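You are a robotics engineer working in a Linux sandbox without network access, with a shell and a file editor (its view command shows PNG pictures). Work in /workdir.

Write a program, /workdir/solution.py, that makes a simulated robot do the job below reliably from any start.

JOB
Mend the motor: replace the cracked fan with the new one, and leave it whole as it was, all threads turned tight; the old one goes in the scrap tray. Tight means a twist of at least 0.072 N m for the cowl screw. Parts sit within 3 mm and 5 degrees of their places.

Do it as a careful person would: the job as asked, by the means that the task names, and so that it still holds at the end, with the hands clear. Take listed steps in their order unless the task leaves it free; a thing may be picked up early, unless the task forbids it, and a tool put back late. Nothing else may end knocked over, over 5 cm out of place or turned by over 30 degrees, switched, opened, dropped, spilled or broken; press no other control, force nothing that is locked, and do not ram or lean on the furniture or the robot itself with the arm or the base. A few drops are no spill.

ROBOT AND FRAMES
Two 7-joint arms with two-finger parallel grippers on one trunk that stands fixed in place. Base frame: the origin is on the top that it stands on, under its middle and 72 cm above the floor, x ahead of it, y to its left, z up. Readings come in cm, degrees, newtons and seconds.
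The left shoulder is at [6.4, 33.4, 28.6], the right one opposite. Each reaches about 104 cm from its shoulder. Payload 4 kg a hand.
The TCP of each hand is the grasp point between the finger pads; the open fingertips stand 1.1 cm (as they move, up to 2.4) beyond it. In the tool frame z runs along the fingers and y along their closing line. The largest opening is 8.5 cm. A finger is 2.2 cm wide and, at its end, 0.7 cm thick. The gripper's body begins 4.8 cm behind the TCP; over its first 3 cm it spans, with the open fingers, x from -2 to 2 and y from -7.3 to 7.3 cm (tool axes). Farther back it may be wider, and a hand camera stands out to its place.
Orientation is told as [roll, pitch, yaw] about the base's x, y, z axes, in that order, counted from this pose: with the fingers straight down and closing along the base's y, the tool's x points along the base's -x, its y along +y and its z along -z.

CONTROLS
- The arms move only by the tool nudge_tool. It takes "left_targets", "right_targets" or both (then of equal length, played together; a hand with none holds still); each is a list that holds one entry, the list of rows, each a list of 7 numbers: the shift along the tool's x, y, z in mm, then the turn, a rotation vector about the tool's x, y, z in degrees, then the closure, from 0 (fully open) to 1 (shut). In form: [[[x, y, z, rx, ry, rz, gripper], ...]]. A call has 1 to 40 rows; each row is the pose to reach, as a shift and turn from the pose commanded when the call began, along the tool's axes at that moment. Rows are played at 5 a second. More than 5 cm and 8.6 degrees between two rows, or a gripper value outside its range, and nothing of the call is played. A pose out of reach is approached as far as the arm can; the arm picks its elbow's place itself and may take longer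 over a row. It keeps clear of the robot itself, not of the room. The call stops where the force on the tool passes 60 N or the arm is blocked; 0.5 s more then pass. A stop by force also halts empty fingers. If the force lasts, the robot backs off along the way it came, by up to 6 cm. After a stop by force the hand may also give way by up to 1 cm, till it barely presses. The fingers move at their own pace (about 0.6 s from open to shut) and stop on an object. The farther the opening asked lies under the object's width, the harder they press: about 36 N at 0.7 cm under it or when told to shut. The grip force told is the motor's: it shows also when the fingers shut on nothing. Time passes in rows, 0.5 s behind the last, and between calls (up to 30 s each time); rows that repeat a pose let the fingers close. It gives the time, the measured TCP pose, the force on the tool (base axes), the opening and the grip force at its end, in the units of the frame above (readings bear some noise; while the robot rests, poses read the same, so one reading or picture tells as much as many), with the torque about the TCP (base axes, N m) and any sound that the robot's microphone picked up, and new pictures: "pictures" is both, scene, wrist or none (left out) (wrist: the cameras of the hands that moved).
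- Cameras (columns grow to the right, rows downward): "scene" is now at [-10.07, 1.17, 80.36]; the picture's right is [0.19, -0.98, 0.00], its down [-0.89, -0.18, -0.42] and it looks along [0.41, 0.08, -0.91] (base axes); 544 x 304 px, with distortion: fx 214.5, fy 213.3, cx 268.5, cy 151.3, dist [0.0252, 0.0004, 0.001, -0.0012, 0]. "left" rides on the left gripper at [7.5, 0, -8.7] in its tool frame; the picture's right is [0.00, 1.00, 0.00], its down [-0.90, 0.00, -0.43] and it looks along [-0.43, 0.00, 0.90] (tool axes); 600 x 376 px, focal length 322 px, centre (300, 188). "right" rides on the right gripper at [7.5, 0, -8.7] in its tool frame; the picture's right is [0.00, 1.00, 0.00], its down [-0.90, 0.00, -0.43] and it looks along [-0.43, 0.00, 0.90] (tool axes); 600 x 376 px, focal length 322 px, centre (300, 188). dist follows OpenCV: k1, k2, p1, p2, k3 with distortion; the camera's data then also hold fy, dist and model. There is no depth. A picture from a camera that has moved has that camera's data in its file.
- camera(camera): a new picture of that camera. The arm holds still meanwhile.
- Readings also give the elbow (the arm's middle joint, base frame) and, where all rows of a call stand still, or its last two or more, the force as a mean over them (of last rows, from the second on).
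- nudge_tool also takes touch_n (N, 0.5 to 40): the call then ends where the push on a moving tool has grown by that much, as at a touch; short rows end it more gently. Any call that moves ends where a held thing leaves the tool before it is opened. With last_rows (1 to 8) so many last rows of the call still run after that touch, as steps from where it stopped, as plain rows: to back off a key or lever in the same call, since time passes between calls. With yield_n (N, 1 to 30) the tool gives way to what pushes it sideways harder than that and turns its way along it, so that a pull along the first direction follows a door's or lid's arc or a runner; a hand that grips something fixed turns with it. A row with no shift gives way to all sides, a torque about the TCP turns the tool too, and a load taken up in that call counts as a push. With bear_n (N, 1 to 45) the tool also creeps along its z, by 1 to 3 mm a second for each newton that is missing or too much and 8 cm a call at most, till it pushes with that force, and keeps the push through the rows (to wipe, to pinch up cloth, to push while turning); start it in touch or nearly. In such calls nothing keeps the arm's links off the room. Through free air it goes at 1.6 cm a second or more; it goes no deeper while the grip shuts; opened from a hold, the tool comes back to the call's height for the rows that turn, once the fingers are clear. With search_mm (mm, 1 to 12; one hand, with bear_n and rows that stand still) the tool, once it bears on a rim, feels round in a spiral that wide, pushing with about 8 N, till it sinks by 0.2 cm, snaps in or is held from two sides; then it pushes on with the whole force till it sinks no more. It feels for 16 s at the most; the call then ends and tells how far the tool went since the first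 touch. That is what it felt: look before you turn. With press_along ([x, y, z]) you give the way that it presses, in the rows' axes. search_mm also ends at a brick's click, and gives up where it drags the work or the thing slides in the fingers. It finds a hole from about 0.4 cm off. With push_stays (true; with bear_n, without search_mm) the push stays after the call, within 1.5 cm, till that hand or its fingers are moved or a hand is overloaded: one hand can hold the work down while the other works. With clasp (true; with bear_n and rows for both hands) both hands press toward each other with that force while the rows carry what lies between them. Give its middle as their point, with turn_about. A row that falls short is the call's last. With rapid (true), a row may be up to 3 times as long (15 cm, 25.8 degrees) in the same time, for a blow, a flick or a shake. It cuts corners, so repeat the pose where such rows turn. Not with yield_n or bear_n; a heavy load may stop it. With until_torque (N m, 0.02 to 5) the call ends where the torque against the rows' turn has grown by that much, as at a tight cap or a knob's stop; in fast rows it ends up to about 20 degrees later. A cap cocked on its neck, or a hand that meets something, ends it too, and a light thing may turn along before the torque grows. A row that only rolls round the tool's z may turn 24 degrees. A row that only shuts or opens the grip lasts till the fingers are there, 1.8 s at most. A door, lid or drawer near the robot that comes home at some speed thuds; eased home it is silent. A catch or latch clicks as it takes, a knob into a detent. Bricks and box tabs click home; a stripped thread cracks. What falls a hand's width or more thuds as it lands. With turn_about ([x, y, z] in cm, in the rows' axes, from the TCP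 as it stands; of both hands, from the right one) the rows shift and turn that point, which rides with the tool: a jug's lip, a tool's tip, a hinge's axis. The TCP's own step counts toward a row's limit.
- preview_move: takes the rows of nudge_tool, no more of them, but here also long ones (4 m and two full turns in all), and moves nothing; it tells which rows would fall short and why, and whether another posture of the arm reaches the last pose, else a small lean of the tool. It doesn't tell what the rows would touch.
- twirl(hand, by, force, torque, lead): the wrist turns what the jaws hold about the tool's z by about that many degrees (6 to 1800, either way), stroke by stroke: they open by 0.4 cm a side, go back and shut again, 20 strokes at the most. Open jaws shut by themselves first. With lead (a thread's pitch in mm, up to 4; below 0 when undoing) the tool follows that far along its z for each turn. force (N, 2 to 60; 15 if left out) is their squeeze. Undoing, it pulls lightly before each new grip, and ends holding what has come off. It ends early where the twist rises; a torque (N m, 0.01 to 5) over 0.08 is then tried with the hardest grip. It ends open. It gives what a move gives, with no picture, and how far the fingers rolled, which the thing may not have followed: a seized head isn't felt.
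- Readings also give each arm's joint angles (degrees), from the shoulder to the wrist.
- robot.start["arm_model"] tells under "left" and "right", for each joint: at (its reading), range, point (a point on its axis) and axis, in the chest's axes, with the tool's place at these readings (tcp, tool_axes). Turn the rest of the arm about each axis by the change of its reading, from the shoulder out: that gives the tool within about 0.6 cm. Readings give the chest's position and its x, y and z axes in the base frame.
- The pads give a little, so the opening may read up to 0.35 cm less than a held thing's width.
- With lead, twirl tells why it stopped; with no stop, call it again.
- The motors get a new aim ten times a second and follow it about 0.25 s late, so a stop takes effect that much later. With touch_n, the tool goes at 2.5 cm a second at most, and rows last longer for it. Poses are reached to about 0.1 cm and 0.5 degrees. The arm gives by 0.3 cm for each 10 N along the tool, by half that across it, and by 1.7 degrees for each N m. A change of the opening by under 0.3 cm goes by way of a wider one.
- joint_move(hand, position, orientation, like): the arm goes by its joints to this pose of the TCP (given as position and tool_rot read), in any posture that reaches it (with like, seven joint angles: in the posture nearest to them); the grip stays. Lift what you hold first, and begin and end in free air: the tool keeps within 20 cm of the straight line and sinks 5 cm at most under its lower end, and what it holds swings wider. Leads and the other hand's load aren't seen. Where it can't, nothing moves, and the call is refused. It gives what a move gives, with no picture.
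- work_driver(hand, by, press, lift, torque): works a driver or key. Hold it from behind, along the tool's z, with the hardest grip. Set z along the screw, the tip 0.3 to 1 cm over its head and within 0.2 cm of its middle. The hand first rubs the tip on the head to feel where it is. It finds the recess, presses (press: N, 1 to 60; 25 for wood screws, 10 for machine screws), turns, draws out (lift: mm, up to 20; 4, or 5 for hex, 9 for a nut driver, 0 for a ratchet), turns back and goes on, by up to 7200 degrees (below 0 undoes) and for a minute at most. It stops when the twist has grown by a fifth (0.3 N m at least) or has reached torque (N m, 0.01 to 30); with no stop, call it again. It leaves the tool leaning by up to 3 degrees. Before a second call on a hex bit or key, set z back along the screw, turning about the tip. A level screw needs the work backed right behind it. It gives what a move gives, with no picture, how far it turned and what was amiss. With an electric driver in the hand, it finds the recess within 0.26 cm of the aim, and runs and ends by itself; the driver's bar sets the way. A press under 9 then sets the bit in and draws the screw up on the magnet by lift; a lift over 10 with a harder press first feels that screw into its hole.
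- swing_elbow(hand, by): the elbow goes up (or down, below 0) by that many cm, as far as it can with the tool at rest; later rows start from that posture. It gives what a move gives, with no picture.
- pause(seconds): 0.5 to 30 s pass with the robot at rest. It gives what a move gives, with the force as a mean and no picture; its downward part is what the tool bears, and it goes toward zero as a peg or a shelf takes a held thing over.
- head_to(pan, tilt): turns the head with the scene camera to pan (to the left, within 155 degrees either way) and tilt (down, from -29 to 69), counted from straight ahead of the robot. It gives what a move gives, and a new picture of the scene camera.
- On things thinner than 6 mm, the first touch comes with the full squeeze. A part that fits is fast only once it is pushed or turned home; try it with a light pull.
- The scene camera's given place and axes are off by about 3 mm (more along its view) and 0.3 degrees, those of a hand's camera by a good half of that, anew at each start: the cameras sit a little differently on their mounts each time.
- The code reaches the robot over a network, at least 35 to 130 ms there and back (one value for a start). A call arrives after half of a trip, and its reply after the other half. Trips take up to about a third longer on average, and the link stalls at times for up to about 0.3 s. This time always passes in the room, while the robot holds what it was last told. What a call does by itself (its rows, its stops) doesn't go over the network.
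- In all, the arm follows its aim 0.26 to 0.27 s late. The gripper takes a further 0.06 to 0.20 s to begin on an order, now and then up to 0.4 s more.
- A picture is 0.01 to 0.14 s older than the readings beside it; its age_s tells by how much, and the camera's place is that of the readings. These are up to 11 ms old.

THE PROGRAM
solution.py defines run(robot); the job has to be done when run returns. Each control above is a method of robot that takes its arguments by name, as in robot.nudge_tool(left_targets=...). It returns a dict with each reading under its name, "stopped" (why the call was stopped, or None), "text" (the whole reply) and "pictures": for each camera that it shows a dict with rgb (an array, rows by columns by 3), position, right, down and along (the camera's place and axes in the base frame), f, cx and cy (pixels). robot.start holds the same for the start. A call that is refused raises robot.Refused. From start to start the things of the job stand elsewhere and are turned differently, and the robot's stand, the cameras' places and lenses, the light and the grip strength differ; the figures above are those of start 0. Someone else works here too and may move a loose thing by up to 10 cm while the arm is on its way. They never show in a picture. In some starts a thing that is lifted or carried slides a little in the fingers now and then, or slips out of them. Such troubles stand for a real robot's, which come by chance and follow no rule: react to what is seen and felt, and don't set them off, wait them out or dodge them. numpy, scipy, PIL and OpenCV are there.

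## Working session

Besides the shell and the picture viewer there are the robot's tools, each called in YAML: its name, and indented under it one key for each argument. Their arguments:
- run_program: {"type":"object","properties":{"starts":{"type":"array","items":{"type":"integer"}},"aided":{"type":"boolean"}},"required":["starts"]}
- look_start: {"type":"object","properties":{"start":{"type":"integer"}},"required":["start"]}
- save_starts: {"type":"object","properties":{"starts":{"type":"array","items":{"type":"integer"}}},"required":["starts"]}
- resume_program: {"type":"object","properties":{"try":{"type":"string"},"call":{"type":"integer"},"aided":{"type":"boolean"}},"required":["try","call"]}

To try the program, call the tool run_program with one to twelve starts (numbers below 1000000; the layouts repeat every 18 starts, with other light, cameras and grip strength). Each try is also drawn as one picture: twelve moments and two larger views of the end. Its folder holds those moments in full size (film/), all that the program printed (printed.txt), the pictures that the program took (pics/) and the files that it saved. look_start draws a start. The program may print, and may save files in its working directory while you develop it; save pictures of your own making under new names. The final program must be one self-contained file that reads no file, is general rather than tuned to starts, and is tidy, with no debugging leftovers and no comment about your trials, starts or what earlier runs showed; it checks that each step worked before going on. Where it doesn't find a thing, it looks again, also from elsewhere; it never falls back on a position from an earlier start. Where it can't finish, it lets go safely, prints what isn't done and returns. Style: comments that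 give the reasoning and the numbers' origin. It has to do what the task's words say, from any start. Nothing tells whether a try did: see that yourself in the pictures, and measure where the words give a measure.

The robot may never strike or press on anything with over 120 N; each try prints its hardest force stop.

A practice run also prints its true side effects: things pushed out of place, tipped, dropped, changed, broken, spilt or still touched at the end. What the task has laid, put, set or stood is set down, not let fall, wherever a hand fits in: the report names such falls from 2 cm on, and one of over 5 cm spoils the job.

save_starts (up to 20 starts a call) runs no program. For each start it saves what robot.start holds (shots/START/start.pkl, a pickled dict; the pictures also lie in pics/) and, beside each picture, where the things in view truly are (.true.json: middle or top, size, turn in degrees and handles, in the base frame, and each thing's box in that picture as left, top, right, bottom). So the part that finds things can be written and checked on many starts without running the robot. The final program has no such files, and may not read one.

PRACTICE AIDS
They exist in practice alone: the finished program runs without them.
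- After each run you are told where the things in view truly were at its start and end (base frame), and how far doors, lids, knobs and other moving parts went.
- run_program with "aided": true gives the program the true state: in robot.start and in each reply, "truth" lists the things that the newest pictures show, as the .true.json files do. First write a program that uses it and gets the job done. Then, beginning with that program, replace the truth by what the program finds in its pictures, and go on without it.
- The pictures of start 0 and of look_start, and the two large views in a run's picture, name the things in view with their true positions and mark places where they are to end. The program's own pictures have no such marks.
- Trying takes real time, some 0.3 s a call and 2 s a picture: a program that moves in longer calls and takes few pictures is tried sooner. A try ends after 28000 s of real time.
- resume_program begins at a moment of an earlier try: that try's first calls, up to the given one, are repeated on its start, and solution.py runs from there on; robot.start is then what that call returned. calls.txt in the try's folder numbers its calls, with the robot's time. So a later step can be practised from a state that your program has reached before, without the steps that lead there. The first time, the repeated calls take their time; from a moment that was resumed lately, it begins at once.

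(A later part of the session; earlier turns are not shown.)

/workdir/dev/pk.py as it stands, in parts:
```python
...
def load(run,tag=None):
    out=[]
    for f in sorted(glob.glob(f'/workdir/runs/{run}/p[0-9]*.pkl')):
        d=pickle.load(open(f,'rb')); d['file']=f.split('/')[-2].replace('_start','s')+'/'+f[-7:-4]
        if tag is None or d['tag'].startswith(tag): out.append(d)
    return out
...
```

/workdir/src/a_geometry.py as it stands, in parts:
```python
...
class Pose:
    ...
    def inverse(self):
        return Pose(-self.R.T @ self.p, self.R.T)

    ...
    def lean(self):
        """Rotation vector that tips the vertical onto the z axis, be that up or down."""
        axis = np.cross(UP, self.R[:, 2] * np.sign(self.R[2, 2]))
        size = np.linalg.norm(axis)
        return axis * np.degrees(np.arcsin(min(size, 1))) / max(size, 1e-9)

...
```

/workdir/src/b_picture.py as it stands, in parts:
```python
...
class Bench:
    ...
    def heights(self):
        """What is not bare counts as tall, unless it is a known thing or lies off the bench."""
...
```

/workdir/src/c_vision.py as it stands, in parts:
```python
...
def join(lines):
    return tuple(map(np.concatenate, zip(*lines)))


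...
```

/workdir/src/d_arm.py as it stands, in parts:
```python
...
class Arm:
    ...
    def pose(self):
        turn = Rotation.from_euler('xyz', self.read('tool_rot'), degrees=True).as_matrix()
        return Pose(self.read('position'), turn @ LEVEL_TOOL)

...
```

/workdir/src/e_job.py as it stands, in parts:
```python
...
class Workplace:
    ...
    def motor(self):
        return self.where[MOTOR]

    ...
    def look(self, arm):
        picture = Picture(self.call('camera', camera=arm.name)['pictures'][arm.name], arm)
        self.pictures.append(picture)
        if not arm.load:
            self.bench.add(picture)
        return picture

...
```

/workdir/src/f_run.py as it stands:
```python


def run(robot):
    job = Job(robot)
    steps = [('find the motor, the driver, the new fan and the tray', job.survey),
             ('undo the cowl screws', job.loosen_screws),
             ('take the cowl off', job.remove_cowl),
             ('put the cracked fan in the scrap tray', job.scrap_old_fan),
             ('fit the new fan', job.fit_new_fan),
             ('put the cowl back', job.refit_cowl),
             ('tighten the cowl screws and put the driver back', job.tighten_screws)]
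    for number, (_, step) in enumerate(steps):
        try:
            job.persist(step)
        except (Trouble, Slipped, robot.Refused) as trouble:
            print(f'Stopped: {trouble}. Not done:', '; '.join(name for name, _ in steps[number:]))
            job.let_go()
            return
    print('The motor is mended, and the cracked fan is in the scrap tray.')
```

```bash
cd /workdir; sed -n 290,560p src/e_job.py; cat dev/stub.py dev/base.py dev/pk.py
```

```text
        lean = arm.leaning((pose @ arm.grip.inverse()).p, 0).lean
        place = place + UP * kind.radius * np.sin(np.radians(np.linalg.norm(lean)))
        pose = Pose(place, rotation(lean) @ pose.R)
        above = TRAY_HEIGHT + 1.5
        self.bring(arm, pose, above)
        self.aim(arm, pose, above)
        if not arm.feel(-UP * (above - 1.0), 4.0, 0.5):
            arm.feel(-UP * 2.0, 4.0)
        reached = arm.pose @ arm.grip
        if reached.p[2] > place[2] + 0.8:
            arm.rise(6.0, 2.0)
            return False
        self.release(arm, standing(np.r_[reached.p[:2], 0], reached.heading))
        return True

    def insert(self, arm, seat, above):
        """Lowers the load, which has been brought so many cm over its seat, till it is home. Where
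        it is held up, the hand feels round for the way in, or else measures and aims anew."""
        def short():
            return arm.pose(arm.grip.p)[2] - seat.p[2]
        for _ in range(4):
            self.aim(arm, seat, above)
            arm.feel(-UP * (above + 0.5), 4.0)
            if short() > 0.25:
                # The driver runs from a push of 7 N on, its own 3 N included.
                arm.bear(3.0 if arm.load is DRIVER else 6.0, 5, search_mm=3)
                arm.feel(-UP * (short() + 0.5), 4.0)
            if short() <= 0.25:
                return self.release(arm, seat)
            arm.rise(above - short(), 0.5)
            self.check_grip(arm)
        raise Trouble(f"the {arm.load.name} doesn't go home")

    def free_spot(self, arm):
        """A bare place near the motor where the arm is at ease, with room for the cowl (6.8 cm
        from its middle to its ears' ends) and for the hand over it."""
        bench = self.bench
        room, tall = bench.room(~bench.bare), bench.room(bench.heights() > 10)
        reach = apart(bench.cells, arm.shoulder)
        score = 5 * np.minimum(room, 8.5) + 1.5 * np.minimum(tall, 11) - 0.3 * apart(bench.cells, self.motor.p)
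        score -= 0.3 * np.maximum(np.abs(arm.bearing(bench.cells)) - 100, 0)
        score -= 3 * (np.maximum(25 - reach, 0) + np.maximum(reach - 62, 0))
        score -= 3 * np.maximum(19 - apart(bench.cells, self.trunk), 0)
        score -= 3 * np.maximum(22 - apart(bench.cells, self.other(arm).shoulder), 0)
        return bench.cells[np.unravel_index(score.argmax(), score.shape)]

    def after_slip(self, arm):
        """The load has left the fingers. It is looked for under the place where that was noticed."""
        kind, fallen = arm.load, arm.pose @ arm.grip
        print(f'The {kind.name} slipped out of the fingers; picking it up again.')
        z = kind.seat if kind.seat and apart(fallen.p, self.motor.p) < 5 else kind.foot
        self.release(arm, standing(np.r_[fallen.p[:2], z], fallen.heading))
        self.locate(kind, arm)


# ------------------------------------------------------------------------------------- the job

class Job(Workplace):
    """The screws are only undone till they are free. They stay in the cowl's ears and travel with
    it, so they can't get lost and are back over their holes when the cowl is."""

    def survey(self):
        self.pictures = [Picture(self.robot.start['pictures']['scene'])]
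        self.bench.add(self.pictures[0])
        self.pictures += self.look_round()[:2]
        self.locate(MOTOR)
        for side in (1, -1):    # the terminal box is on one of these sides
            self.bench.things[f'box {side}'] = (self.motor([0, 7 * side, 0]), 5.0, 13.0)
        driver = max((spot for picture in self.pictures for spot in spots(picture, DRIVER.looks, self.motor.p, 60)),
                     key=lambda spot: spot[0], default=(0, self.motor.p))[1]
        self.calibrate(self.hand_for(self.motor.p + UP * 17, driver + UP * 19))
        # Nothing is taken apart before all that is needed has been seen.
        views = self.pictures[-6:]
        for kind in (DRIVER, NEW_FAN, TRAY):
            pose = next(filter(None, (kind.find(picture, self.motor.p, 60) for picture in views)), None)
            if pose:
                self.note(kind, pose)
            else:
                self.locate(kind)
        for kind in (COWL, OLD_FAN):
            self.note(kind, self.motor.shifted(UP * kind.seat))

    # The driver.

    def take_driver(self):
        screws = self.motor([[SCREW_OUT, 0, 32], [-SCREW_OUT, 0, 32]])
        arm = self.hand_for(self.where[DRIVER]([0, 0, DRIVER.grip_height]), *screws)
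        picture = self.take(arm, DRIVER)
        self.find_stand(picture, self.where[DRIVER]([0, 0, STAND_TOP - DRIVER.foot]), self.where[DRIVER].heading)
        return arm, picture

    def find_stand(self, picture, near, heading):
        """The stand's hole leaves the bit only 0.15 cm of play, so it is measured whenever the
        bit hangs over it. The driver goes back turned as it was."""
        hole, share = STAND_HOLE.place(picture, [Pose(near * [1, 1, 0])], 25, (1, 1, 0, 0, 0, 0))
        self.stand = standing((hole.p if share > 0.7 else near * [1, 1, 0]) + UP * DRIVER.foot, heading)
        self.bench.things['stand'] = (self.stand.p, 6.2, STAND_TOP)

    def stow_driver(self, arm):
        # From 10 cm up the bit doesn't hide the hole.
        self.find_stand(self.bring(arm, self.stand, 10.0), self.stand.p, self.stand.heading)
        self.insert(arm, self.stand, STAND_TOP + 0.2)
        if not DRIVER.find(self.look(arm), self.stand.p, 2):
            raise Trouble("the driver doesn't stand in its stand")

    def set_way(self, arm, picture, inward):
        """The hand that holds the driver can't reach its bar, and the other hand has no room
        there. So the bar's end is pushed against the end of a lug, which is as high as the bar
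        when the bit's tip is 1.8 cm over the bench."""
        for attempt in range(4):
            drives_in, end = way_bar(picture, arm.pose @ arm.grip)
            if drives_in == inward:
                return
            if attempt == 3:
                raise Trouble("the driver's way bar doesn't go over")
            # The bar sticks out to 3.2 cm from the axis and has 1 cm to go; it starts 0.8 cm off.
            outward = [side * self.motor.R[:, 0] for side in (1, -1)]
            starts = [standing(self.motor.p + out * (LUG_END + 4.0) + UP * 1.8, angle_of(-out * end) - 90)
                      for out in outward]
            choice = self.discomfort(arm, [start @ arm.grip.inverse() for start in starts]).argmin()
            self.bring(arm, starts[choice], 1.5)
            self.aim(arm, starts[choice], 0.0)
            arm.feel(-outward[choice] * 1.9, 9.0)
            arm.move(starts[choice].shifted(UP * 0.5) @ arm.grip.inverse())
            picture = self.check_grip(arm)

    def tip_height(self, arm):
        return arm.pose(arm.grip.p)[2]

    def onto_screw(self, arm, side, top):
        """Sets the bit into the screw's recess with a push too light to start the driver. The
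        bit finds the recess from 0.26 cm off."""
        pose = self.holding(arm, self.motor([side * SCREW_OUT, 0, top]), self.motor.heading + np.arange(0, 360, 30))
        self.bring(arm, pose, 3.6)
        self.aim(arm, pose, 0.6)
        arm.bear(6.0, 5)

    def off_screw(self, arm):
        arm.bear(1.0, 3)
        arm.rise(1.0, 0.25)
        arm.rise(4.0)

    def undo(self, arm, side):
        """A push of 12 N runs the driver. The screw rises by 0.4 cm and then turns on the spot."""
        start = None
        for _ in range(3):
            self.onto_screw(arm, side, SCREW_TOP)
            arm.bear(12.0, 3)
            start = min(start or np.inf, self.tip_height(arm))
            arm.bear(12.0, 30)
            height = self.tip_height(arm)
            self.off_screw(arm)
            if height > min(start + 0.25, SCREW_TOP + 0.3):
                return
        raise Trouble("a cowl screw doesn't come undone")

    def tighten(self, arm, side):
        """Runs the screw in till the twist is 0.15 N m, twice the 0.072 asked, and stops before
        the bit cams out. Only rows that turn are watched for a twist, so they roll a little.
        A second run, which has to stop at once, and the head's height prove that it is tight."""
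        for _ in range(3):
            self.onto_screw(arm, side, SCREW_TOP + 0.5)
            stops = [arm.bear(12.0, rows, 0.2, until_torque=0.15)['stopped'] for rows in (40, 20)]
            tight = 'torque' in (stops[1] or '') and self.tip_height(arm) < SCREW_TOP + 0.15
            self.off_screw(arm)
            if tight:
                return
        raise Trouble("a cowl screw doesn't get tight")

    # The steps. Each can be begun anew after a slip.

    def loosen_screws(self):
        arm, picture = self.take_driver()
        self.set_way(arm, picture, inward=False)
        for side in (1, -1):
            self.undo(arm, side)
        self.stow_driver(arm)

    def remove_cowl(self):
        if apart(self.where[COWL].p, self.motor.p) > 14:
            return      # it has slipped onto the bench, and may as well stay there
        arm = self.hand_for(self.motor.p + UP * 17)
        self.look_down(arm, self.free_spot(arm), 26.0)
        try:
            self.take(arm, COWL)
        except Stuck:
            self.loosen_screws()
            self.take(arm, COWL)
        self.put_aside(arm)

    def put_aside(self, arm):
        for _ in range(3):
            spot = self.free_spot(arm)
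            if self.set_down(arm, spot):
                return
            self.bench.bare[apart(self.bench.cells, spot) < 5] = False
        raise Trouble('there is no free place on the bench')

    def scrap_old_fan(self):
        for _ in range(3):
            arm = self.hand_for(self.where[OLD_FAN]([0, 0, 4]), self.where[TRAY].p + UP * 4, fine=False)
            self.take(arm, OLD_FAN)
            for _ in range(3):
                self.locate(TRAY, arm)
                if self.set_down(arm, self.where[TRAY].p + UP * TRAY_FLOOR):
                    break
            else:
                raise Trouble("the cracked fan doesn't go into the tray")
            if any(score > 0.3 for score, _ in spots(self.look(arm), FAN_IN_TRAY, self.where[OLD_FAN].p, 4)):
                return
        raise Trouble("the cracked fan isn't seen in the tray")

    def mount(self, kind, above):
        """Puts a part on the motor, either way round, from so many cm over its seat."""
        for _ in range(3):
            arm = self.hand_for(self.motor.p + UP * 17, self.where[kind]([0, 0, kind.grip_height]))
            self.take(arm, kind)
            seat = self.holding(arm, self.motor.p + UP * kind.seat, self.motor.heading + np.array([0, 180]))
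            self.bring(arm, seat, above)
            self.insert(arm, seat, above)
            seen = self.sight(kind, self.look(arm), seat.p, 8)
            if seen and is_home(seen, seat):
                return
            self.note(kind, seen or seat)
        raise Trouble(f"the {kind.name} doesn't sit right")

    def fit_new_fan(self):
        self.mount(NEW_FAN, 2.7)    # 0.5 cm over the shaft's end

    def refit_cowl(self):
        self.mount(COWL, 3.8)       # the screws' tips pass over the fan's hub

    def tighten_screws(self):
        arm, picture = self.take_driver()
        self.set_way(arm, picture, inward=True)
        for side in (1, -1):
            self.tighten(arm, side)
        self.set_way(arm, self.check_grip(arm), inward=False)      # as it was found
        self.stow_driver(arm)
        seen = self.sight(COWL, self.look_down(arm, self.motor.p, 28.0), self.motor.p, 5)
        if not (seen and is_home(seen, self.motor.shifted(UP * COWL.seat))):
            raise Trouble("the cowl doesn't sit right")

    def persist(self, step):
        for _ in range(5):
            try:
                return step()
            except Slipped as slip:
                self.after_slip(slip.arm)
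        raise Trouble('the part keeps slipping out of the fingers')

    def let_go(self):
        """Puts away what a hand still holds. Failing that, it is let go where it touches down."""
        for arm in self.arms:
            try:
                if arm.load:
                    arm.follow([arm.pose.shifted(UP * 5)], 1.0)
                    (self.stow_driver if arm.load is DRIVER else self.put_aside)(arm)
            except (Trouble, Slipped, self.robot.Refused):
                if arm.load:
                    depth, opening = arm.pose(arm.grip.p)[2], arm.load.opening
                    arm.load = None
                    arm.feel(-UP * (depth + 0.5), 4.0, 0.5)
                    arm.open_to(opening)
            arm.follow([arm.pose.shifted(UP * np.clip(35 - arm.pose.p[2], 0, 12))], 2.0)

import pickle, os
np.set_printoptions(precision=2, suppress=True, linewidth=200)
NAMES = {COWL: 'fan cowl', OLD_FAN: 'cracked fan', NEW_FAN: 'new fan', DRIVER: 'electric cross screwdriver'}
class Aided(Job):
    T = {}; n = 0
    def call(self, control, **a):
        r = Job.call(self, control, **a)
        self.reply = r
        if control == 'joint_move': print('   straightened', a['hand'], r[a['hand'] + '_joint angles'])
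        for t in r.get('truth', []): self.T[t['name']] = t
        if 'out of reach' in r.get('text', '') or 'short' in r.get('text', ''):
            print('!!', control, [l[:200] for l in r['text'].split('\n') if 'reach' in l or 'short' in l])
        return r
    def keep(self, cam, tag, arm=None):
        r = self.reply; self.n += 1
        pickle.dump(dict(tag=tag, cam=cam, data=r['pictures'][cam], truth=r.get('truth'), T=dict(self.T),
                         read={k: v for k, v in self.readings.items() if k not in ('pictures', 'truth', 'text')},
                         grip=None if arm is None or arm.grip is None else (arm.grip.p, arm.grip.R)), open('p%03d.pkl' % self.n, 'wb'))
    def look(self, arm, tag=''):
        p = Job.look(self, arm, tag); self.keep(arm.name, tag, arm)
        print('%3d %3.0fs %s %s q' % (self.n, self.readings['time_s'], arm.name[0], tag), arm.read('joint angles').round().astype(int))
        return p
    def true(self, kind):
        t = self.T[NAMES[kind]]; c = np.array(t['centre'])
        return standing(c - UP * (15.1 if kind is DRIVER else kind.height / 2), t['yaw'])
    def find(self, kind, picture, near):
        if kind is DRIVER:
            d = self.true(kind); return standing(self.motor([27, 7.1, 0.8]), d.heading)
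        return self.true(kind)
    def find_tray(self, picture=None):
        t = self.T['scrap tray']; p = np.array(t.get('top', t.get('centre'))) * [1, 1, 0]
        self.bench.things['tray'] = (p, 6, 4.0)
        return standing(p, t['yaw'])
    def held(self, arm, picture):
        g = arm.pose.inverse() @ self.true(arm.load); d = arm.grip.inverse() @ g
        if np.linalg.norm(d.p) > 0.35 or self.T[NAMES[arm.load]]['tilt'] > 1: print('   moved in hand', d.p, self.T[NAMES[arm.load]]['tilt'])
        return arm.grip
    def survey(self):
        for t in self.robot.start['truth']: self.T[t['name']] = t
        self.reply = self.robot.start
        self.bench.add(Picture(self.robot.start['pictures']['scene'])); self.keep('scene', 'start')
        for pan in (60, -60):
            r = self.call('head_to', pan=pan, tilt=65); self.bench.add(Picture(r['pictures']['scene'])); self.keep('scene', 'pan')
        c = self.true(COWL); self.motor = standing(c.p * [1, 1, 0], c.heading)
        self.bench.things['motor'] = (self.motor.p, 8.0, 17.0)
        self.bench.things['box'] = (self.motor([0, 7, 0]), 5.0, 13.0)
        self.note(DRIVER, standing(self.motor([27, 7.1, 0.8]), c.heading))
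        arm = self.hand_for(self.motor.p + UP * 17, self.where[DRIVER].p + UP * 18.6)
        b = arm.bearing(self.motor.p)
        for z, tw in ((45, 0), (45, 120), (31, 120), (31, 0), (31, -120), (45, -120)):
            arm.travel(arm.leaning(self.motor.p + UP * z, b + tw)); self.look(arm, 'motor')
        arm.calibrated = True
        for k in (NEW_FAN,): self.note(k, self.true(k))
        self.tray = self.find_tray()
        h = self.bench.heights(); cv2.imwrite('map.png', np.hstack([self.bench.bare * 255, h * 9]).astype(np.uint8))
def run(robot):
    job = Aided(robot)
    try: job.run()
    except (Trouble, Slipped) as e:
        import traceback; print(traceback.format_exc()[-600:]); print(job.readings['text'][-900:])
        for a in job.arms: job.look(a, 'trouble')
    h = job.bench.heights(); cv2.imwrite('map2.png', np.hstack([job.bench.bare * 255, h * 9]).astype(np.uint8))
    print(' ' * 2000)
import sys,os,pickle,glob
sys.path.insert(0,'/workdir/dev')
from pk import *
for f in ('a_geometry','b_picture','c_vision'):
    p=f'/workdir/src/{f}.py'
    if os.path.exists(p): exec(compile(open(p).read(),p,'exec'))
np.set_printoptions(precision=3,suppress=True,linewidth=200)
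RUNS=['019_start7','019_start14','019_start11']+['020_start%d'%i for i in (1,2,3,4,7,8,10,11,12)]
class FakeArm:
    def __init__(s,mount=None,width=8.5): s.mount=np.zeros(6) if mount is None else mount; s.width=width
    def read(s,k): return s.width
def pic_of(d,mount=None): return Picture(d['data'],FakeArm(mount,d['read'][d['cam']+'_width']) if d['cam']!='scene' else None)
def tool(d,cam=None):
    cam=cam or d['cam']; r=d['read']
    return Pose(r[cam+'_position'],Rotation.from_euler('xyz',r[cam+'_tool_rot'],degrees=True).as_matrix()@np.diag([-1.,1,-1]))
def zoom(d,x,y,w,h,s,pts=None,g=0.75,interp=cv2.INTER_CUBIC):
    im=bgr(d,g); M=np.array([[s,0,-(x-w/2)*s],[0,s,-(y-h/2)*s]],float)
    out=cv2.warpAffine(im,M,(int(w*s),int(h*s)),flags=interp)
    for col,P in (pts or []):
        for p in np.reshape(P,(-1,2)):
            q=M@np.r_[p,1]
            if abs(q).max()<1e4: cv2.circle(out,(int(q[0]*16),int(q[1]*16)),16,col,-1,cv2.LINE_AA,4)
    return label(out,d['file']+' '+d['tag'])
def sample_(img,px):
    sh=px.shape[:-1]; m=px.reshape(-1,1,2).astype(np.float32)
    out=np.concatenate([cv2.remap(img,m[i:i+30000],None,cv2.INTER_LINEAR,borderMode=cv2.BORDER_REPLICATE) for i in range(0,len(m),30000)])
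    return out.reshape(sh+img.shape[2:])
CAL=pickle.load(open('/workdir/dev/cal.pkl','rb'))
def rect(pic,pose,z,half,n=600,plane='z'):
    a=np.linspace(-half,half,n); X,Y=np.meshgrid(a,-a)
    P=np.stack([X,Y,0*X+z],-1) if plane=='z' else np.stack([0*X+z[0],X,Y+z[1]],-1)
    return sample_(pic.rgb,pic.project(pose(P)))
def show(im,half,t='',g=0.6):
    im=np.ascontiguousarray((255*(np.clip(im,0,255)[:,:,::-1]/255)**g).astype(np.uint8)); n=len(im)
    for k in range(-int(half),int(half)+1):
        c=int(round((k+half)/(2*half)*(n-1))); cv2.line(im,(c,n//2-4),(c,n//2+4),(0,0,255),1); cv2.line(im,(n//2-4,c),(n//2+4,c),(0,0,255),1)
    return label(im,t)
import pickle,glob,sys,cv2,numpy as np
def load(run,tag=None):
    out=[]
    for f in sorted(glob.glob(f'/workdir/runs/{run}/p[0-9]*.pkl')):
        d=pickle.load(open(f,'rb')); d['file']=f.split('/')[-2].replace('_start','s')+'/'+f[-7:-4]
        if tag is None or d['tag'].startswith(tag): out.append(d)
    return out
def sheet(ims,cols,out='/workdir/v/a.png'):
    ims=list(ims)
    while len(ims)%cols: ims.append(ims[0]*0)
    cv2.imwrite(out,np.vstack([np.hstack(ims[i:i+cols]) for i in range(0,len(ims),cols)]))
def bgr(d,g=0.75): return np.ascontiguousarray((255*(d['data']['rgb'][:,:,::-1]/255.)**g).astype(np.uint8))
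def label(im,t): cv2.putText(im,t,(3,12),0,0.42,(0,255,255),1); return im
if __name__=='__main__':
    ds=load(sys.argv[1]); sc=float(sys.argv[2]); cols=int(sys.argv[3])
    if len(sys.argv)>4:
        ids=[int(x) for x in sys.argv[4].split(',')]; ds=[d for d in ds if int(d['file'][-3:]) in ids]
    sheet([label(cv2.resize(bgr(d),(int(600*sc),int(376*sc)),interpolation=cv2.INTER_AREA),d['file'][-3:]+' '+d['tag']) for d in ds],cols)
```

```bash
cd /workdir; cat > dev/log.py <<'EOF'


import pickle, traceback, time
np.set_printoptions(precision=2, suppress=True, linewidth=200)
def _f(pose): return 'None' if pose is None else '%s h%.1f l%s' % (pose.p, pose.heading, pose.lean[:2])
def _wrap(cls, name, text):
    inner = getattr(cls, name)
    def outer(self, *a, **k):
        t = time.process_time()
        r = inner(self, *a, **k)
        s = text(self, r, *a, **k)
        if s: print('    ' + s + (' (%.1fs)' % (time.process_time() - t) if time.process_time() - t > 1.5 else ''))
        return r
    setattr(cls, name, outer)
_Job = Job
class Job(_Job):
    n = 0; T = {}
    def call(self, control, **a):
        r = _Job.call(self, control, **a)
        for t in r.get('truth', []): self.T[t['name']] = t
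        if control in ('camera', 'head_to'):
            cam = a.get('camera', 'scene'); self.n += 1
            arm = {x.name: x for x in self.arms}.get(cam)
            tag = '<'.join(f.name for f in traceback.extract_stack()[::-1] if f.name not in ('call', 'look', 'outer', 'run', 'persist', '<module>', '_run') and 'solution' in f.filename)[:60]
            pickle.dump(dict(tag=tag, cam=cam, data=r['pictures'][cam], truth=r.get('truth'), T=dict(self.T), mount=None if arm is None else arm.mount,
                             read={k: v for k, v in self.readings.items() if k not in ('pictures', 'truth', 'text')},
                             where={k.name: (v.p, v.R) for k, v in self.where.items()}, load=arm and arm.load and arm.load.name,
                             grip=None if arm is None or arm.grip is None else (arm.grip.p, arm.grip.R)), open('p%03d.pkl' % self.n, 'wb'))
            print('%3d %3.0fs %s %s' % (self.n, self.readings['time_s'], cam[0], tag), *([arm.pose.p.round(1), 'q', arm.read('joint angles').round().astype(int)] if arm else []))
        if control == 'joint_move': print('    straightened', a['hand'], np.round(r[a['hand'] + '_joint angles']))
        if r.get('stopped'):
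            arm = self.arms['right_targets' in a]
            print('    stop:', r['stopped'][:90], arm.pose.p, arm.read('contact_force'))
        odd = [l[:200] for l in r.get('text', '').split('\n') if any(w in l for w in ('reach', 'short', 'sound', 'heard', 'felt', 'search'))]
        if odd: print('    !!', control, odd)
        return r
_wrap(Kind, 'fitted', lambda s, r, *a: None)
_wrap(Kind, 'find', lambda s, r, p, near, within: 'find %s near %s: %s' % (s.name, np.round(near[:2], 1), _f(r)))
_wrap(Kind, 'on_motor', lambda s, r, p, m: 'on_motor %s: %s' % (s.name, _f(r and m.inverse() @ r)))
_wrap(Kind, 'held', lambda s, r, p, h, g: 'held %s: %s' % (s.name, _f(r and g.inverse() @ r)))
_wrap(Workplace, 'calibrate', lambda s, r, arm: 'calibrated %s mount %s motor %s' % (arm.name, arm.mount, _f(s.motor)))
_wrap(Workplace, 'free_spot', lambda s, r, arm: 'free spot %s' % r)
_wrap(_Job, 'find_stand', lambda s, r, *a: 'stand %s' % _f(s.motor.inverse() @ s.stand))
_wrap(Arm, 'bear', lambda s, r, n, rows, *a, **k: 'bear %s x%d tip %s' % (n, rows, s.job.motor.inverse()(s.pose(s.grip.p))) if n > 1 else None)
_wrap(Arm, 'shut', lambda s, r: 'shut %.2f' % r)
_wb = way_bar
def way_bar(p, d):
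    r = _wb(p, d); print('    way', r); return r
_persist = _Job.persist
def persist(self, step):
    print('==', step.__name__)
    try: return _persist(self, step)
    except Exception:
        print(traceback.format_exc()[-900:]); print(self.readings['text'][-700:])
        for a in self.arms: self.look(a)
        raise
    finally:
        h = self.bench.heights(); cv2.imwrite('map_%s.png' % step.__name__, np.hstack([self.bench.bare * 255, h * 9]).astype(np.uint8))
_Job.persist = persist
_run = run
def run(robot):
    import io, contextlib, sys
    buf = io.StringIO()
    class Tee:
        def write(s, x): buf.write(x); f.write(x); f.flush()
        def flush(s): pass
    with open('log.txt', 'w') as f, contextlib.redirect_stdout(Tee()):
        try: _run(robot)
        except Exception: print(traceback.format_exc()[-1200:])
    L = buf.getvalue().strip().split('\n')
    print('\n'.join([l[:200] for l in L[:-1] if 'slipped' in l] + [L[-1][:300]]))
EOF
cat > dev/mk.sh <<'EOF'
#!/bin/bash
cd /workdir
cat src/0_head.py src/a_geometry.py src/b_picture.py src/c_vision.py src/d_arm.py src/e_job.py src/f_run.py > solution.py
[ "$1" = final ] || cat dev/log.py >> solution.py
python3 -c "
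import ast,sys
ast.parse(open('solution.py').read())
import importlib.util as u
s=u.spec_from_file_location('solution','solution.py'); m=u.module_from_spec(s); s.loader.exec_module(m); print('ok')"
python3 -m pyflakes solution.py 2>/dev/null | head
wc -l solution.py
EOF
chmod +x dev/mk.sh
cat > src/0_head.py <<'EOF'
"""Replaces the cracked fan of a motor that stands upright on a bench.

The two cowl screws are undone with the electric driver, the cowl is laid aside, the cracked fan
goes into the scrap tray and the new one onto the shaft. Then the cowl is put back, its screws are
tightened, and the driver is returned to its stand. Things are found by their colours and measured
by fitting their edges in the hand cameras' pictures.

Lengths are in cm and angles in degrees, in the base frame unless told otherwise.
"""
EOF
cp solution.py dev/old_aided_solution.py; dev/mk.sh; cat runs/020_start1/printed.txt | head -50
```

```text
ok
1363 solution.py
   straightened left [-29.0, 7.5, 2.0, 78.3, -0.3, 94.2, 0.5]
  4  15s l motor q [-28 -11   2  90   0 101   0]
  5  20s l motor q [ -45  -10  -11   89   -2  101 -116]
  6  22s l motor q [ -47  -10  -14  114   -2   75 -116]
  7  27s l motor q [-29  -9   1 114   0  75   0]
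  8  32s l motor q [-14 -11  13 115   2  75 117]
  9  33s l motor q [-13 -11  12  90   3 101 115]
 10  38s l find driver q [-20 -38 -30 114 -18  99  53]
 11  42s l near driver q [ 12 -27 -26 128 -12  77 102]
 12  54s l gripped driver q [  8 -20 -37 141 -14  57 100]
 13  58s l held driver q [ 11 -29 -25 125 -12  81 103]
 14  65s l held driver q [-45 -20 -12 112  -4  87  19]
set [ 5.7  -0.17 13.24] [-1.8  1.  -1.1] [ 0.36  0.21 -0.01]  []
undo [ 5.69 -0.19 13.16] [-3.   1.5 10.2] [0.32 0.37 0.  ]  []
undo [ 5.72 -0.13 13.58] [-1.5  1.  10.9] [0.18 0.3  0.  ]  []
undo [ 5.74 -0.14 13.58] [-3.1  0.8  8.8] [ 0.07  0.35 -0.03]  []
 15  79s l tip in q [-44 -18 -12 117  -4  81  18]
 16  85s l held driver q [-48  -3 -14 100  -1  82 -11]
set [-5.81 -0.19 13.13] [-1.1  0.1  1.7] [-0.03  0.25 -0.05]  []
undo [-5.8  -0.21 13.21] [-2.1 -0.3 11.4] [-0.05  0.3  -0.05]  []
undo [-5.85 -0.17 13.6 ] [-1.1 -0.3  8.7] [-0.06  0.26  0.01]  []
undo [-5.85 -0.17 13.6 ] [-0.7  0.   8.7] [-0.08  0.22  0.02]  []
 17  98s l tip in q [-48  -2 -14 106  -1  76 -11]
 18 109s l held driver q [ 12 -27 -27 129 -12  76 101]
seat driver [-0.05 -0.03  0.04]
bear driver [-0.03 -0.01  0.04]
 19 121s l seated driver q [ 11 -19 -35 141 -13  57  97]
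 20 124s l left driver q [ 13 -27 -25 127 -12  78 101]
spot [31. 22.  0.] 12.649111 13.0
 21 134s l spot q [-20  -1 -43 116   0  64   7]
spot [31. 22.  0.] 12.649111 13.0
 22 137s l near cowl q [-37  -5  -7 125  -1  60  76]
 23 146s l gripped cowl q [-37   0  -7 132   0  47  75]
 24 149s l held cowl q [-36  -5  -6 126   0  59  76]
set cowl [31.03 22.09  0.  ]
 25 159s l left cowl q [ -6  20 -36 133  22  33 -32]
 26 163s l tray q [-22  37 -26  62  15  84 -15]
 27 166s l near cracked fan q [-51  -3 -20 128  -1  55   5]
 28 172s l gripped cracked fan q [-50   3 -20 134   2  43   1]
 29 176s l held cracked fan q [-50  -3 -19 128  -1  55   5]
 30 180s l tray held q [-23  40 -25  72  17  71 -17]
set cracked fan [60.56 42.28  0.42]
 31 189s l left cracked fan q [-22  48 -23  80  20  57 -20]
 32 194s l find new fan q [-53  24 -23 101  11  57  -5]
 33 196s l near new fan q [-50  34 -20 108  17  41 -12]
 34 204s l gripped new fan q [-47  40 -16 111  19  32 -14]
 35 207s l held new fan q [-49  34 -19 109  16  40 -11]
 36 212s l held new fan q [-58   1 -29 130   1  50  56]
seat new fan [ 0.01 -0.   -0.02]
bear new fan [ 0.02 -0.   -0.02]
```

run_program:
  starts: [0,1,4]
  aided: true

```text
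start 0: the program ran to its end; ended at 365 s after 196 calls; force stops 0; side effects: none; picture: runs/021_start0/film.png
truly, at the start (base frame, cm): new fan middle [25.9, 0.1, 1.1], turned -24.0 degrees; fan cowl middle [37.5, 12.0, 14.7], turned 45.0 degrees; cowl screw middle [33.4, 7.9, 12.5], turned 45.0 degrees; cowl screw middle [41.6, 16.1, 12.5], turned 45.0 degrees; cracked fan middle [37.5, 12.0, 14.0], turned 45.0 degrees; scrap tray top [10.1, 13.0, 0.4], turned -26.0 degrees; electric cross screwdriver middle [51.5, 36.2, 15.9], turned 45.0 degrees; way bar (green end pushed in: it drives in; red: o middle [51.2, 36.5, 10.8], slid to -0.5 (shut -0.5, open 0.5); leaflet middle [34.4, 47.5, 13.3], turned 34.0 degrees
truly, at the end (base frame, cm): new fan middle [37.5, 12.0, 14.0], turned 45.0 degrees; fan cowl middle [37.5, 12.0, 14.7], turned 45.0 degrees; cowl screw middle [33.4, 7.9, 12.5], turned 35.0 degrees; cowl screw middle [41.6, 16.1, 12.5], turned -90.0 degrees; cracked fan middle [9.9, 13.0, 1.5], turned 44.0 degrees; scrap tray top [10.1, 13.0, 0.4], turned -26.0 degrees; electric cross screwdriver middle [51.5, 36.0, 15.9], turned 45.0 degrees; electric cross screwdriver shaft middle [51.6, 36.0, 5.5], turned to 3961.0 degrees (shut 0.0, open 360.0); scrap tray middle [10.1, 13.0, 2.0], turned 64.0 degrees; leaflet middle [34.4, 47.5, 13.3], turned 34.0 degrees
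truly, parts that move: way bar (green end pushed in: it drives in; red: o slides from -5 (shut) to 5 (open) mm: -5 at the start, -5 to 5 on the way, -5 at the end; electric cross screwdriver shaft turns from 0 (shut) to 360 (open) degrees: -0 at the start, -0 to 8722.9 on the way, 3961 at the end
The motor is mended, and the cracked fan is in the scrap tray.

start 1: the program ran to its end; ended at 350 s after 214 calls; force stops 0; side effects: none; picture: runs/021_start1/film.png
truly, at the start (base frame, cm): new fan middle [40.1, 57.3, 1.1], turned 104.0 degrees; fan cowl middle [26.2, 44.5, 14.7], turned -135.0 degrees; cowl screw middle [30.3, 48.6, 12.5], turned -135.0 degrees; cracked fan middle [26.2, 44.5, 14.0], turned -135.0 degrees; scrap tray top [60.6, 42.3, 0.4], turned 131.0 degrees; leaflet middle [43.3, 2.2, 13.3], turned -146.0 degrees; electric cross screwdriver middle [12.1, 20.4, 15.9], turned -135.0 degrees
truly, at the end (base frame, cm): new fan middle [26.1, 44.5, 14.0], turned 45.0 degrees; fan cowl middle [26.1, 44.5, 14.7], turned -135.0 degrees; cracked fan middle [60.7, 42.4, 1.5], turned -135.0 degrees; scrap tray top [60.6, 42.3, 0.4], turned 131.0 degrees; electric cross screwdriver middle [12.0, 20.3, 15.9], turned -134.0 degrees; way bar (green end pushed in: it drives in; red: o middle [11.7, 20.7, 10.9], slid to 0.5 (shut -0.5, open 0.5); leaflet middle [43.3, 2.2, 13.3], turned -146.0 degrees
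truly, parts that move: electric cross screwdriver shaft turns from 0 (shut) to 360 (open) degrees: -0 at the start, -0 to 8474.9 on the way, 8461.5 at the end; way bar (green end pushed in: it drives in; red: o slides from -5 (shut) to 5 (open) mm: -5 at the start, -5 to 5 on the way, 5 at the end
The cracked fan slipped out of the fingers; picking it up again.
    find driver near [12.  20.6]: [11.93 20.54  0.79] h45.8 l[0.96 0.23] (2.2s)

start 4: the program ran to its end; ended at 400 s after 225 calls; force stops 0; side effects: none; picture: runs/021_start4/film.png
truly, at the start (base frame, cm): new fan middle [42.3, -13.2, 1.1], turned 28.0 degrees; fan cowl middle [23.3, 2.1, 14.7], turned 135.0 degrees; cracked fan middle [23.3, 2.1, 14.0], turned 135.0 degrees; scrap tray top [16.4, -22.9, 0.4], turned 48.0 degrees; scrap tray middle [16.4, -22.9, 2.0], turned 138.0 degrees
truly, at the end (base frame, cm): new fan middle [23.3, 2.1, 14.0], turned -45.0 degrees; fan cowl middle [23.3, 2.2, 14.7], turned 135.0 degrees; cowl screw middle [27.4, -2.0, 12.5], turned 100.0 degrees; cracked fan middle [16.4, -22.9, 1.5], turned 135.0 degrees; scrap tray top [16.4, -22.9, 0.4], turned 48.0 degrees; electric cross screwdriver middle [-0.8, 16.1, 15.9], turned 135.0 degrees; way bar (green end pushed in: it drives in; red: o middle [-1.1, 15.8, 10.8], slid to -0.5 (shut -0.5, open 0.5); scrap tray middle [16.4, -22.9, 2.0], turned 138.0 degrees
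truly, parts that move: way bar (green end pushed in: it drives in; red: o slides from -5 (shut) to 5 (open) mm: -5 at the start, -5 to 5 on the way, -5 at the end; electric cross screwdriver shaft turns from 0 (shut) to 360 (open) degrees: -0 at the start, -0 to 8558.8 on the way, 3858.8 at the end
The motor is mended, and the cracked fan is in the scrap tray.
```

```bash
cd /workdir; cat runs/021_start1/log.txt | cut -c1-190
```

```text
== survey
  1   1s s look_round<survey
  2   4s s look_round<survey
  3   6s s look_round<survey
  4  12s l look_down<locate<survey [25.  42.9 37.1] q [ 37 -23  40 107  14  90 -29]
    find motor near [25. 43.]: None
  5  15s l look_down<locate<survey [24.  35.1 37. ] q [ 47 -24  30 110  12  92 -20]
    find motor near [24. 35.]: [26.2  44.89  0.  ] h45.2 l[0. 0.]
  6  18s l calibrate<survey [26.1 44.9 45. ] q [ 39 -20  44  90  13 104 -24]
  7  23s l calibrate<survey [26.2 44.9 44.8] q [   5  -13   25   90    5  101 -130]
  8  25s l calibrate<survey [26.2 44.8 30.9] q [   4  -12   28  116    6   75 -129]
  9  29s l calibrate<survey [26.2 45.  31.1] q [ 34 -18  48 115  14  78 -21]
 10  34s l calibrate<survey [26.4 44.9 31.1] q [ 74 -43  52 116  33  94  61]
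 11  36s l calibrate<survey [26.  44.9 44.9] q [ 69 -33  46  91  25 112  72]
    calibrated left mount [ 0.18  0.02 -0.05 -0.1   0.26  0.14] motor [26.16 44.6   0.  ] h45.2 l[0. 0.] (2.5s)
    find driver near [26.2 44.6]: [11.8  20.4   0.75] h44.2 l[-0.18  1.03]
    find new fan near [26.2 44.6]: None
    find new fan near [26.2 44.6]: [40.02 57.42  0.  ] h104.3 l[0. 0.]
    find scrap tray near [26.2 44.6]: None
    find scrap tray near [26.2 44.6]: [60.5  42.27  0.  ] h41.2 l[0. 0.]
== loosen_screws
 12  47s l approach<take<take_driver<loosen_screws [12.1 20.3 27.6] q [ 13 -26 -26 128 -12  77 -78]
    find driver near [11.8 20.4]: [11.97 20.47  0.77] h45.2 l[0.05 0.42] (2.5s)
    shut 4.25
 13  62s l check_grip<take<take_driver<loosen_screws [12.1 20.4 29.4] q [ 13 -27 -25 125 -12  81 -78]
    held driver: [0.12 0.03 0.03] h-0.3 l[-0.01 -0.26]
    stand [-27.01  -6.91   0.8 ] h0.1 l[0. 0.]
    way (False, np.int64(-1))
 14  66s l check_grip<bring<onto_screw<undo<loosen_screws [30.2 48.8 35.6] q [  4  -4  35 101   3  83 -15]
    held driver: [-0.02  0.02  0.  ] h-0.0 l[0.02 0.07]
    bear 6.0 x5 tip [ 5.72 -0.03 13.09]
    bear 12.0 x3 tip [ 5.73 -0.03 13.18]
    bear 12.0 x30 tip [ 5.75 -0.04 13.6 ]
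 15  85s l check_grip<bring<onto_screw<undo<loosen_screws [21.8 40.2 35.5] q [ 11 -22  21 113   8  88  -7]
    held driver: [-0.01 -0.04  0.01] h-0.0 l[ 0.   -0.04]
    bear 6.0 x5 tip [-5.88 -0.02 13.23]
    bear 12.0 x3 tip [-5.84  0.01 13.3 ]
    bear 12.0 x30 tip [-5.82 -0.03 13.6 ]
 16 104s l check_grip<bring<stow_driver<loosen_screws [12.  20.3 29.4] q [ -2 -31 -30 125 -16  84 -68]
    held driver: [-0.05  0.06 -0.05] h-0.0 l[0.06 0.01]
    stand [-27.07  -6.89   0.8 ] h0.1 l[0. 0.]
    stop: stopped in row 18 (left hand): the force on the tool changed by as much as was asked; the  [12.1  20.54 19.46] [-0.4 -0.6 -3. ]
 17 120s l stow_driver<loosen_screws [12.3 20.4 28.5] q [ -2 -31 -30 127 -16  81 -68]
    find driver near [12.  20.6]: [12.   20.47  0.83] h45.7 l[-0.32 -1.15] (2.7s)
== remove_cowl
    free spot [30. 24.  0.]
 18 131s l look_down<remove_cowl [29.7 23.9 26.1] q [  6  -4 -14 119  -1  64  -4]
 19 133s l approach<take<remove_cowl [26.2 44.8 23.5] q [ 12  -8  38 127   5  59  68]
    on_motor cowl: [-0.01 -0.09 12.48] h0.0 l[-0.72 -0.09]
    shut 2.81
 20 145s l check_grip<take<remove_cowl [26.2 44.6 23.6] q [ 11  -8  37 127   6  60  67]
    held cowl: [ 0.02 -0.04  0.1 ] h0.1 l[ 0.85 -0.16]
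    free spot [30. 24.  0.]
 21 149s l check_grip<bring<set_down<put_aside<remove_cowl [29.6 24.  11.3] q [ 22  13   1 138   0  29  -5]
    held cowl: [-0.01  0.   -0.07] h0.2 l[0.41 0.11]
    stop: stopped in row 8 (left hand): the force on the tool changed by as much as was asked; the c [29.88 24.02  6.03] [ 1.4 -0.5  0.2]
== scrap_old_fan
 22 165s l approach<take<scrap_old_fan [26.3 44.6 21.5] q [ -3  -4  26 129   2  55   0]
    on_motor cracked fan: [ 0.02  0.04 13.06] h-0.2 l[0.14 0.6 ]
    shut 2.40
 23 178s l check_grip<take<scrap_old_fan [26.2 44.7 21.8] q [ -3  -5  25 129   2  55   0]
    held cracked fan: [0.1  0.08 0.13] h-0.3 l[ 0.49 -0.61]
    !! nudge_tool ['heard: thud']
The cracked fan slipped out of the fingers; picking it up again.
 24 186s l look_down<locate<after_slip [56.7 41.2 22.4] q [  2  32  19  80 -11  70   3]
    find cracked fan near [56.6 41.2]: [56.76 41.9   0.  ] h53.7 l[0. 0.]
 25 189s l approach<take<scrap_old_fan [56.6 42.   8.7] q [  1  42  18  90 -16  50   6]
    find cracked fan near [56.8 41.9]: [56.67 41.84  0.  ] h53.8 l[0. 0.]
    shut 2.37
 26 200s l check_grip<take<scrap_old_fan [56.7 41.8  8.6] q [  1  42  18  90 -15  50   5]
    held cracked fan: [ 0.24 -0.01  0.43] h1.0 l[ 0.52 -0.49]
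 27 204s l look_down<locate<scrap_old_fan [56.6 41.3 28.2] q [  2  30  20  73 -10  79   2]
    find scrap tray near [60.5 42.3]: [60.57 42.44  0.  ] h40.9 l[0. 0.]
 28 208s l check_grip<bring<set_down<scrap_old_fan [60.4 42.2  9.2] q [ -2  45  15  82 -14  55  13]
    held cracked fan: [-0.08  0.06 -0.01] h0.1 l[1.08 1.63]
    stop: stopped in row 8 (left hand): the force on the tool changed by as much as was asked; the c [60.45 42.44  3.87] [-0.7 -0.2  0.8]
 29 221s l scrap_old_fan [60.6 42.3 10. ] q [ -2  44  15  83 -14  54  13]
== fit_new_fan
 30 224s l approach<take<mount<fit_new_fan [39.7 57.6  8.5] q [-22  33  20 111 -17  39  20]
    find new fan near [40.  57.4]: [40.03 57.41  0.  ] h104.6 l[0. 0.]
    shut 2.41
 31 235s l check_grip<take<mount<fit_new_fan [40.  57.5  8.7] q [-21  33  21 110 -17  40  20]
    held new fan: [ 0.14 -0.04  0.09] h0.3 l[-0.17 -0.24]
 32 240s l check_grip<bring<mount<fit_new_fan [26.  44.7 19.4] q [-10  -1  20 132   0  50  58]
    held new fan: [-0.05  0.03  0.01] h-0.4 l[-0.27 -0.79]
    stop: stopped in row 17 (left hand): the force on the tool changed by as much as was asked; the  [26.15 44.55 16.65] [-0.3 -0.4 -0.4]
 33 251s l mount<fit_new_fan [26.3 44.6 22.5] q [-10  -4  19 127   2  58  54]
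    on_motor new fan: [-0.    0.01 12.97] h0.1 l[-1.06 -0.02]
== refit_cowl
 34 255s l approach<take<mount<refit_cowl [29.7 23.7 11. ] q [  9  15 -13 136   6  29 -13]
    find cowl near [30. 24.]: [29.91 24.06  0.  ] h75.3 l[0. 0.]
    shut 2.80
 35 265s l check_grip<take<mount<refit_cowl [29.9 24.1 11.1] q [  9  14 -13 136   6  30 -12]
    held cowl: [-0.06 -0.01  0.02] h0.0 l[0.93 0.08]
 36 269s l check_grip<bring<mount<refit_cowl [26.  44.6 22.1] q [ -9  -5  21 128   1  56  73]
    held cowl: [-0. -0.  0.] h-0.0 l[-0.12 -0.2 ]
    stop: stopped in row 23 (left hand): the force on the tool changed by as much as was asked; the  [26.08 44.55 18.52] [ 1.5 -0.4 -0.3]
 37 280s l mount<refit_cowl [26.1 44.6 24.6] q [ -9  -7  20 125   2  62  73]
    on_motor cowl: [-0.03 -0.04 12.5 ] h-0.1 l[ 0.21 -0.18]
== tighten_screws
 38 286s l approach<take<take_driver<tighten_screws [12.  20.6 27.6] q [-27 -41 -34 128 -22  88 -45]
    find driver near [12.  20.6]: [11.98 20.48  0.84] h45.4 l[-0.34 -1.1 ] (3.2s)
    shut 4.24
 39 304s l check_grip<take<take_driver<tighten_screws [11.6 20.5 29.4] q [-25 -43 -32 126 -21  92 -45]
    held driver: [ 0.03 -0.04 -0.08] h0.0 l[-0.1  -0.19]
    stand [-27.03  -6.91   0.8 ] h0.3 l[0. 0.]
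    way (False, np.int64(-1))
 40 311s l check_grip<bring<set_way<tighten_screws [34.  52.2 22. ] q [-15  10  23 113  -4  58  85]
    held driver: [-0.01  0.    0.05] h-0.2 l[-0.   -0.01]
    !! nudge_tool ['heard: click']
 41 319s l check_grip<set_way<tighten_screws [33.9 52.2 20.7] q [-15  11  22 115  -4  55  84]
    held driver: [-0.   -0.02  0.01] h0.2 l[-0.03 -0.02]
Traceback (most recent call last):
  File "solution.py", line 1344, in persist
    try: return _persist(self, step)
                ~~~~~~~~^^^^^^^^^^^^
  File "solution.py", line 1255, in persist
    return step()
  File "solution.py", line 1243, in tighten_screws
    self.set_way(arm, picture, inward=True)
    ~~~~~~~~~~~~^^^^^^^^^^^^^^^^^^^^^^^^^^^
  File "solution.py", line 1119, in set_way
    drives_in, end = way_bar(picture, arm.pose @ arm.grip)
                     ~~~~~~~^^^^^^^^^^^^^^^^^^^^^^^^^^^^^^
  File "solution.py", line 1340, in way_bar
    r = _wb(p, d); print('    way', r); return r
  File "solution.py", line 525, in way_bar
    raise Trouble("the driver's way bar can't be made out")
<run_path>.Trouble: the driver's way bar can't be made out

 -0.6, 135.3]
left_contact_force: [0.2, 0.0, -3.5]
left_moment: [0.03, 0.0, -0.02]
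left_width: 4.24
left_grasp_force: 40.4
left_joint angles: [-15.4, 11.2, 22.3, 114.8, -4.4, 54.7, 84.5]
left_elbow: [14.05, 35.66, 69.69]
right_position: [23.33, -12.3, 42.05]
right_tool_rot: [-0.1, 0.0, -129.9]
right_contact_force: [0.5, -0.4, -0.1]
right_moment: [0.01, -0.03, 0.0]
right_width: 8.5
right_grasp_force: 0.0
right_joint angles: [55.1, -6.1, 4.7, 91.4, 0.3, 94.7, -0.3]
right_elbow: [3.72, -37.16, 70.32]
left joints allow a turn about the tool's z of: [100.0, -330.0]
chest position: [0.0, -0.0, 28.58]
chest axes: [[1.0, 0.0, 0.0], [0.0, 1.0, -0.0001], [0.0, 0.0001, 1.0]]
head pan, tilt: [0.0, 64.9]
 42 319s l  [33.9 52.2 20.7] q [-15  11  22 115  -4  55  84]
 43 319s r  [ 23.3 -12.3  42. ] q [55 -6  5 91  0 95  0]
Stopped: the driver's way bar can't be made out. Not done: tighten the cowl screws and put the driver back
 44 329s l check_grip<bring<stow_driver<let_go [12.  20.5 29.3] q [-21 -39 -32 126 -20  89 -50]
    held driver: [ 0.04  0.03 -0.03] h-0.1 l[-0.08 -0.01]
    stand [-27.05  -6.9    0.8 ] h0.3 l[0. 0.]
    stop: stopped in row 19 (left hand): the force on the tool changed by as much as was asked; the  [12.08 20.54 19.45] [-1.3 -1.5 -3.5]
 45 345s l stow_driver<let_go [12.  20.3 28.4] q [-22 -39 -34 127 -20  87 -51]
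    find driver near [12.  20.6]: [11.93 20.54  0.79] h45.8 l[0.96 0.23] (2.2s)
```

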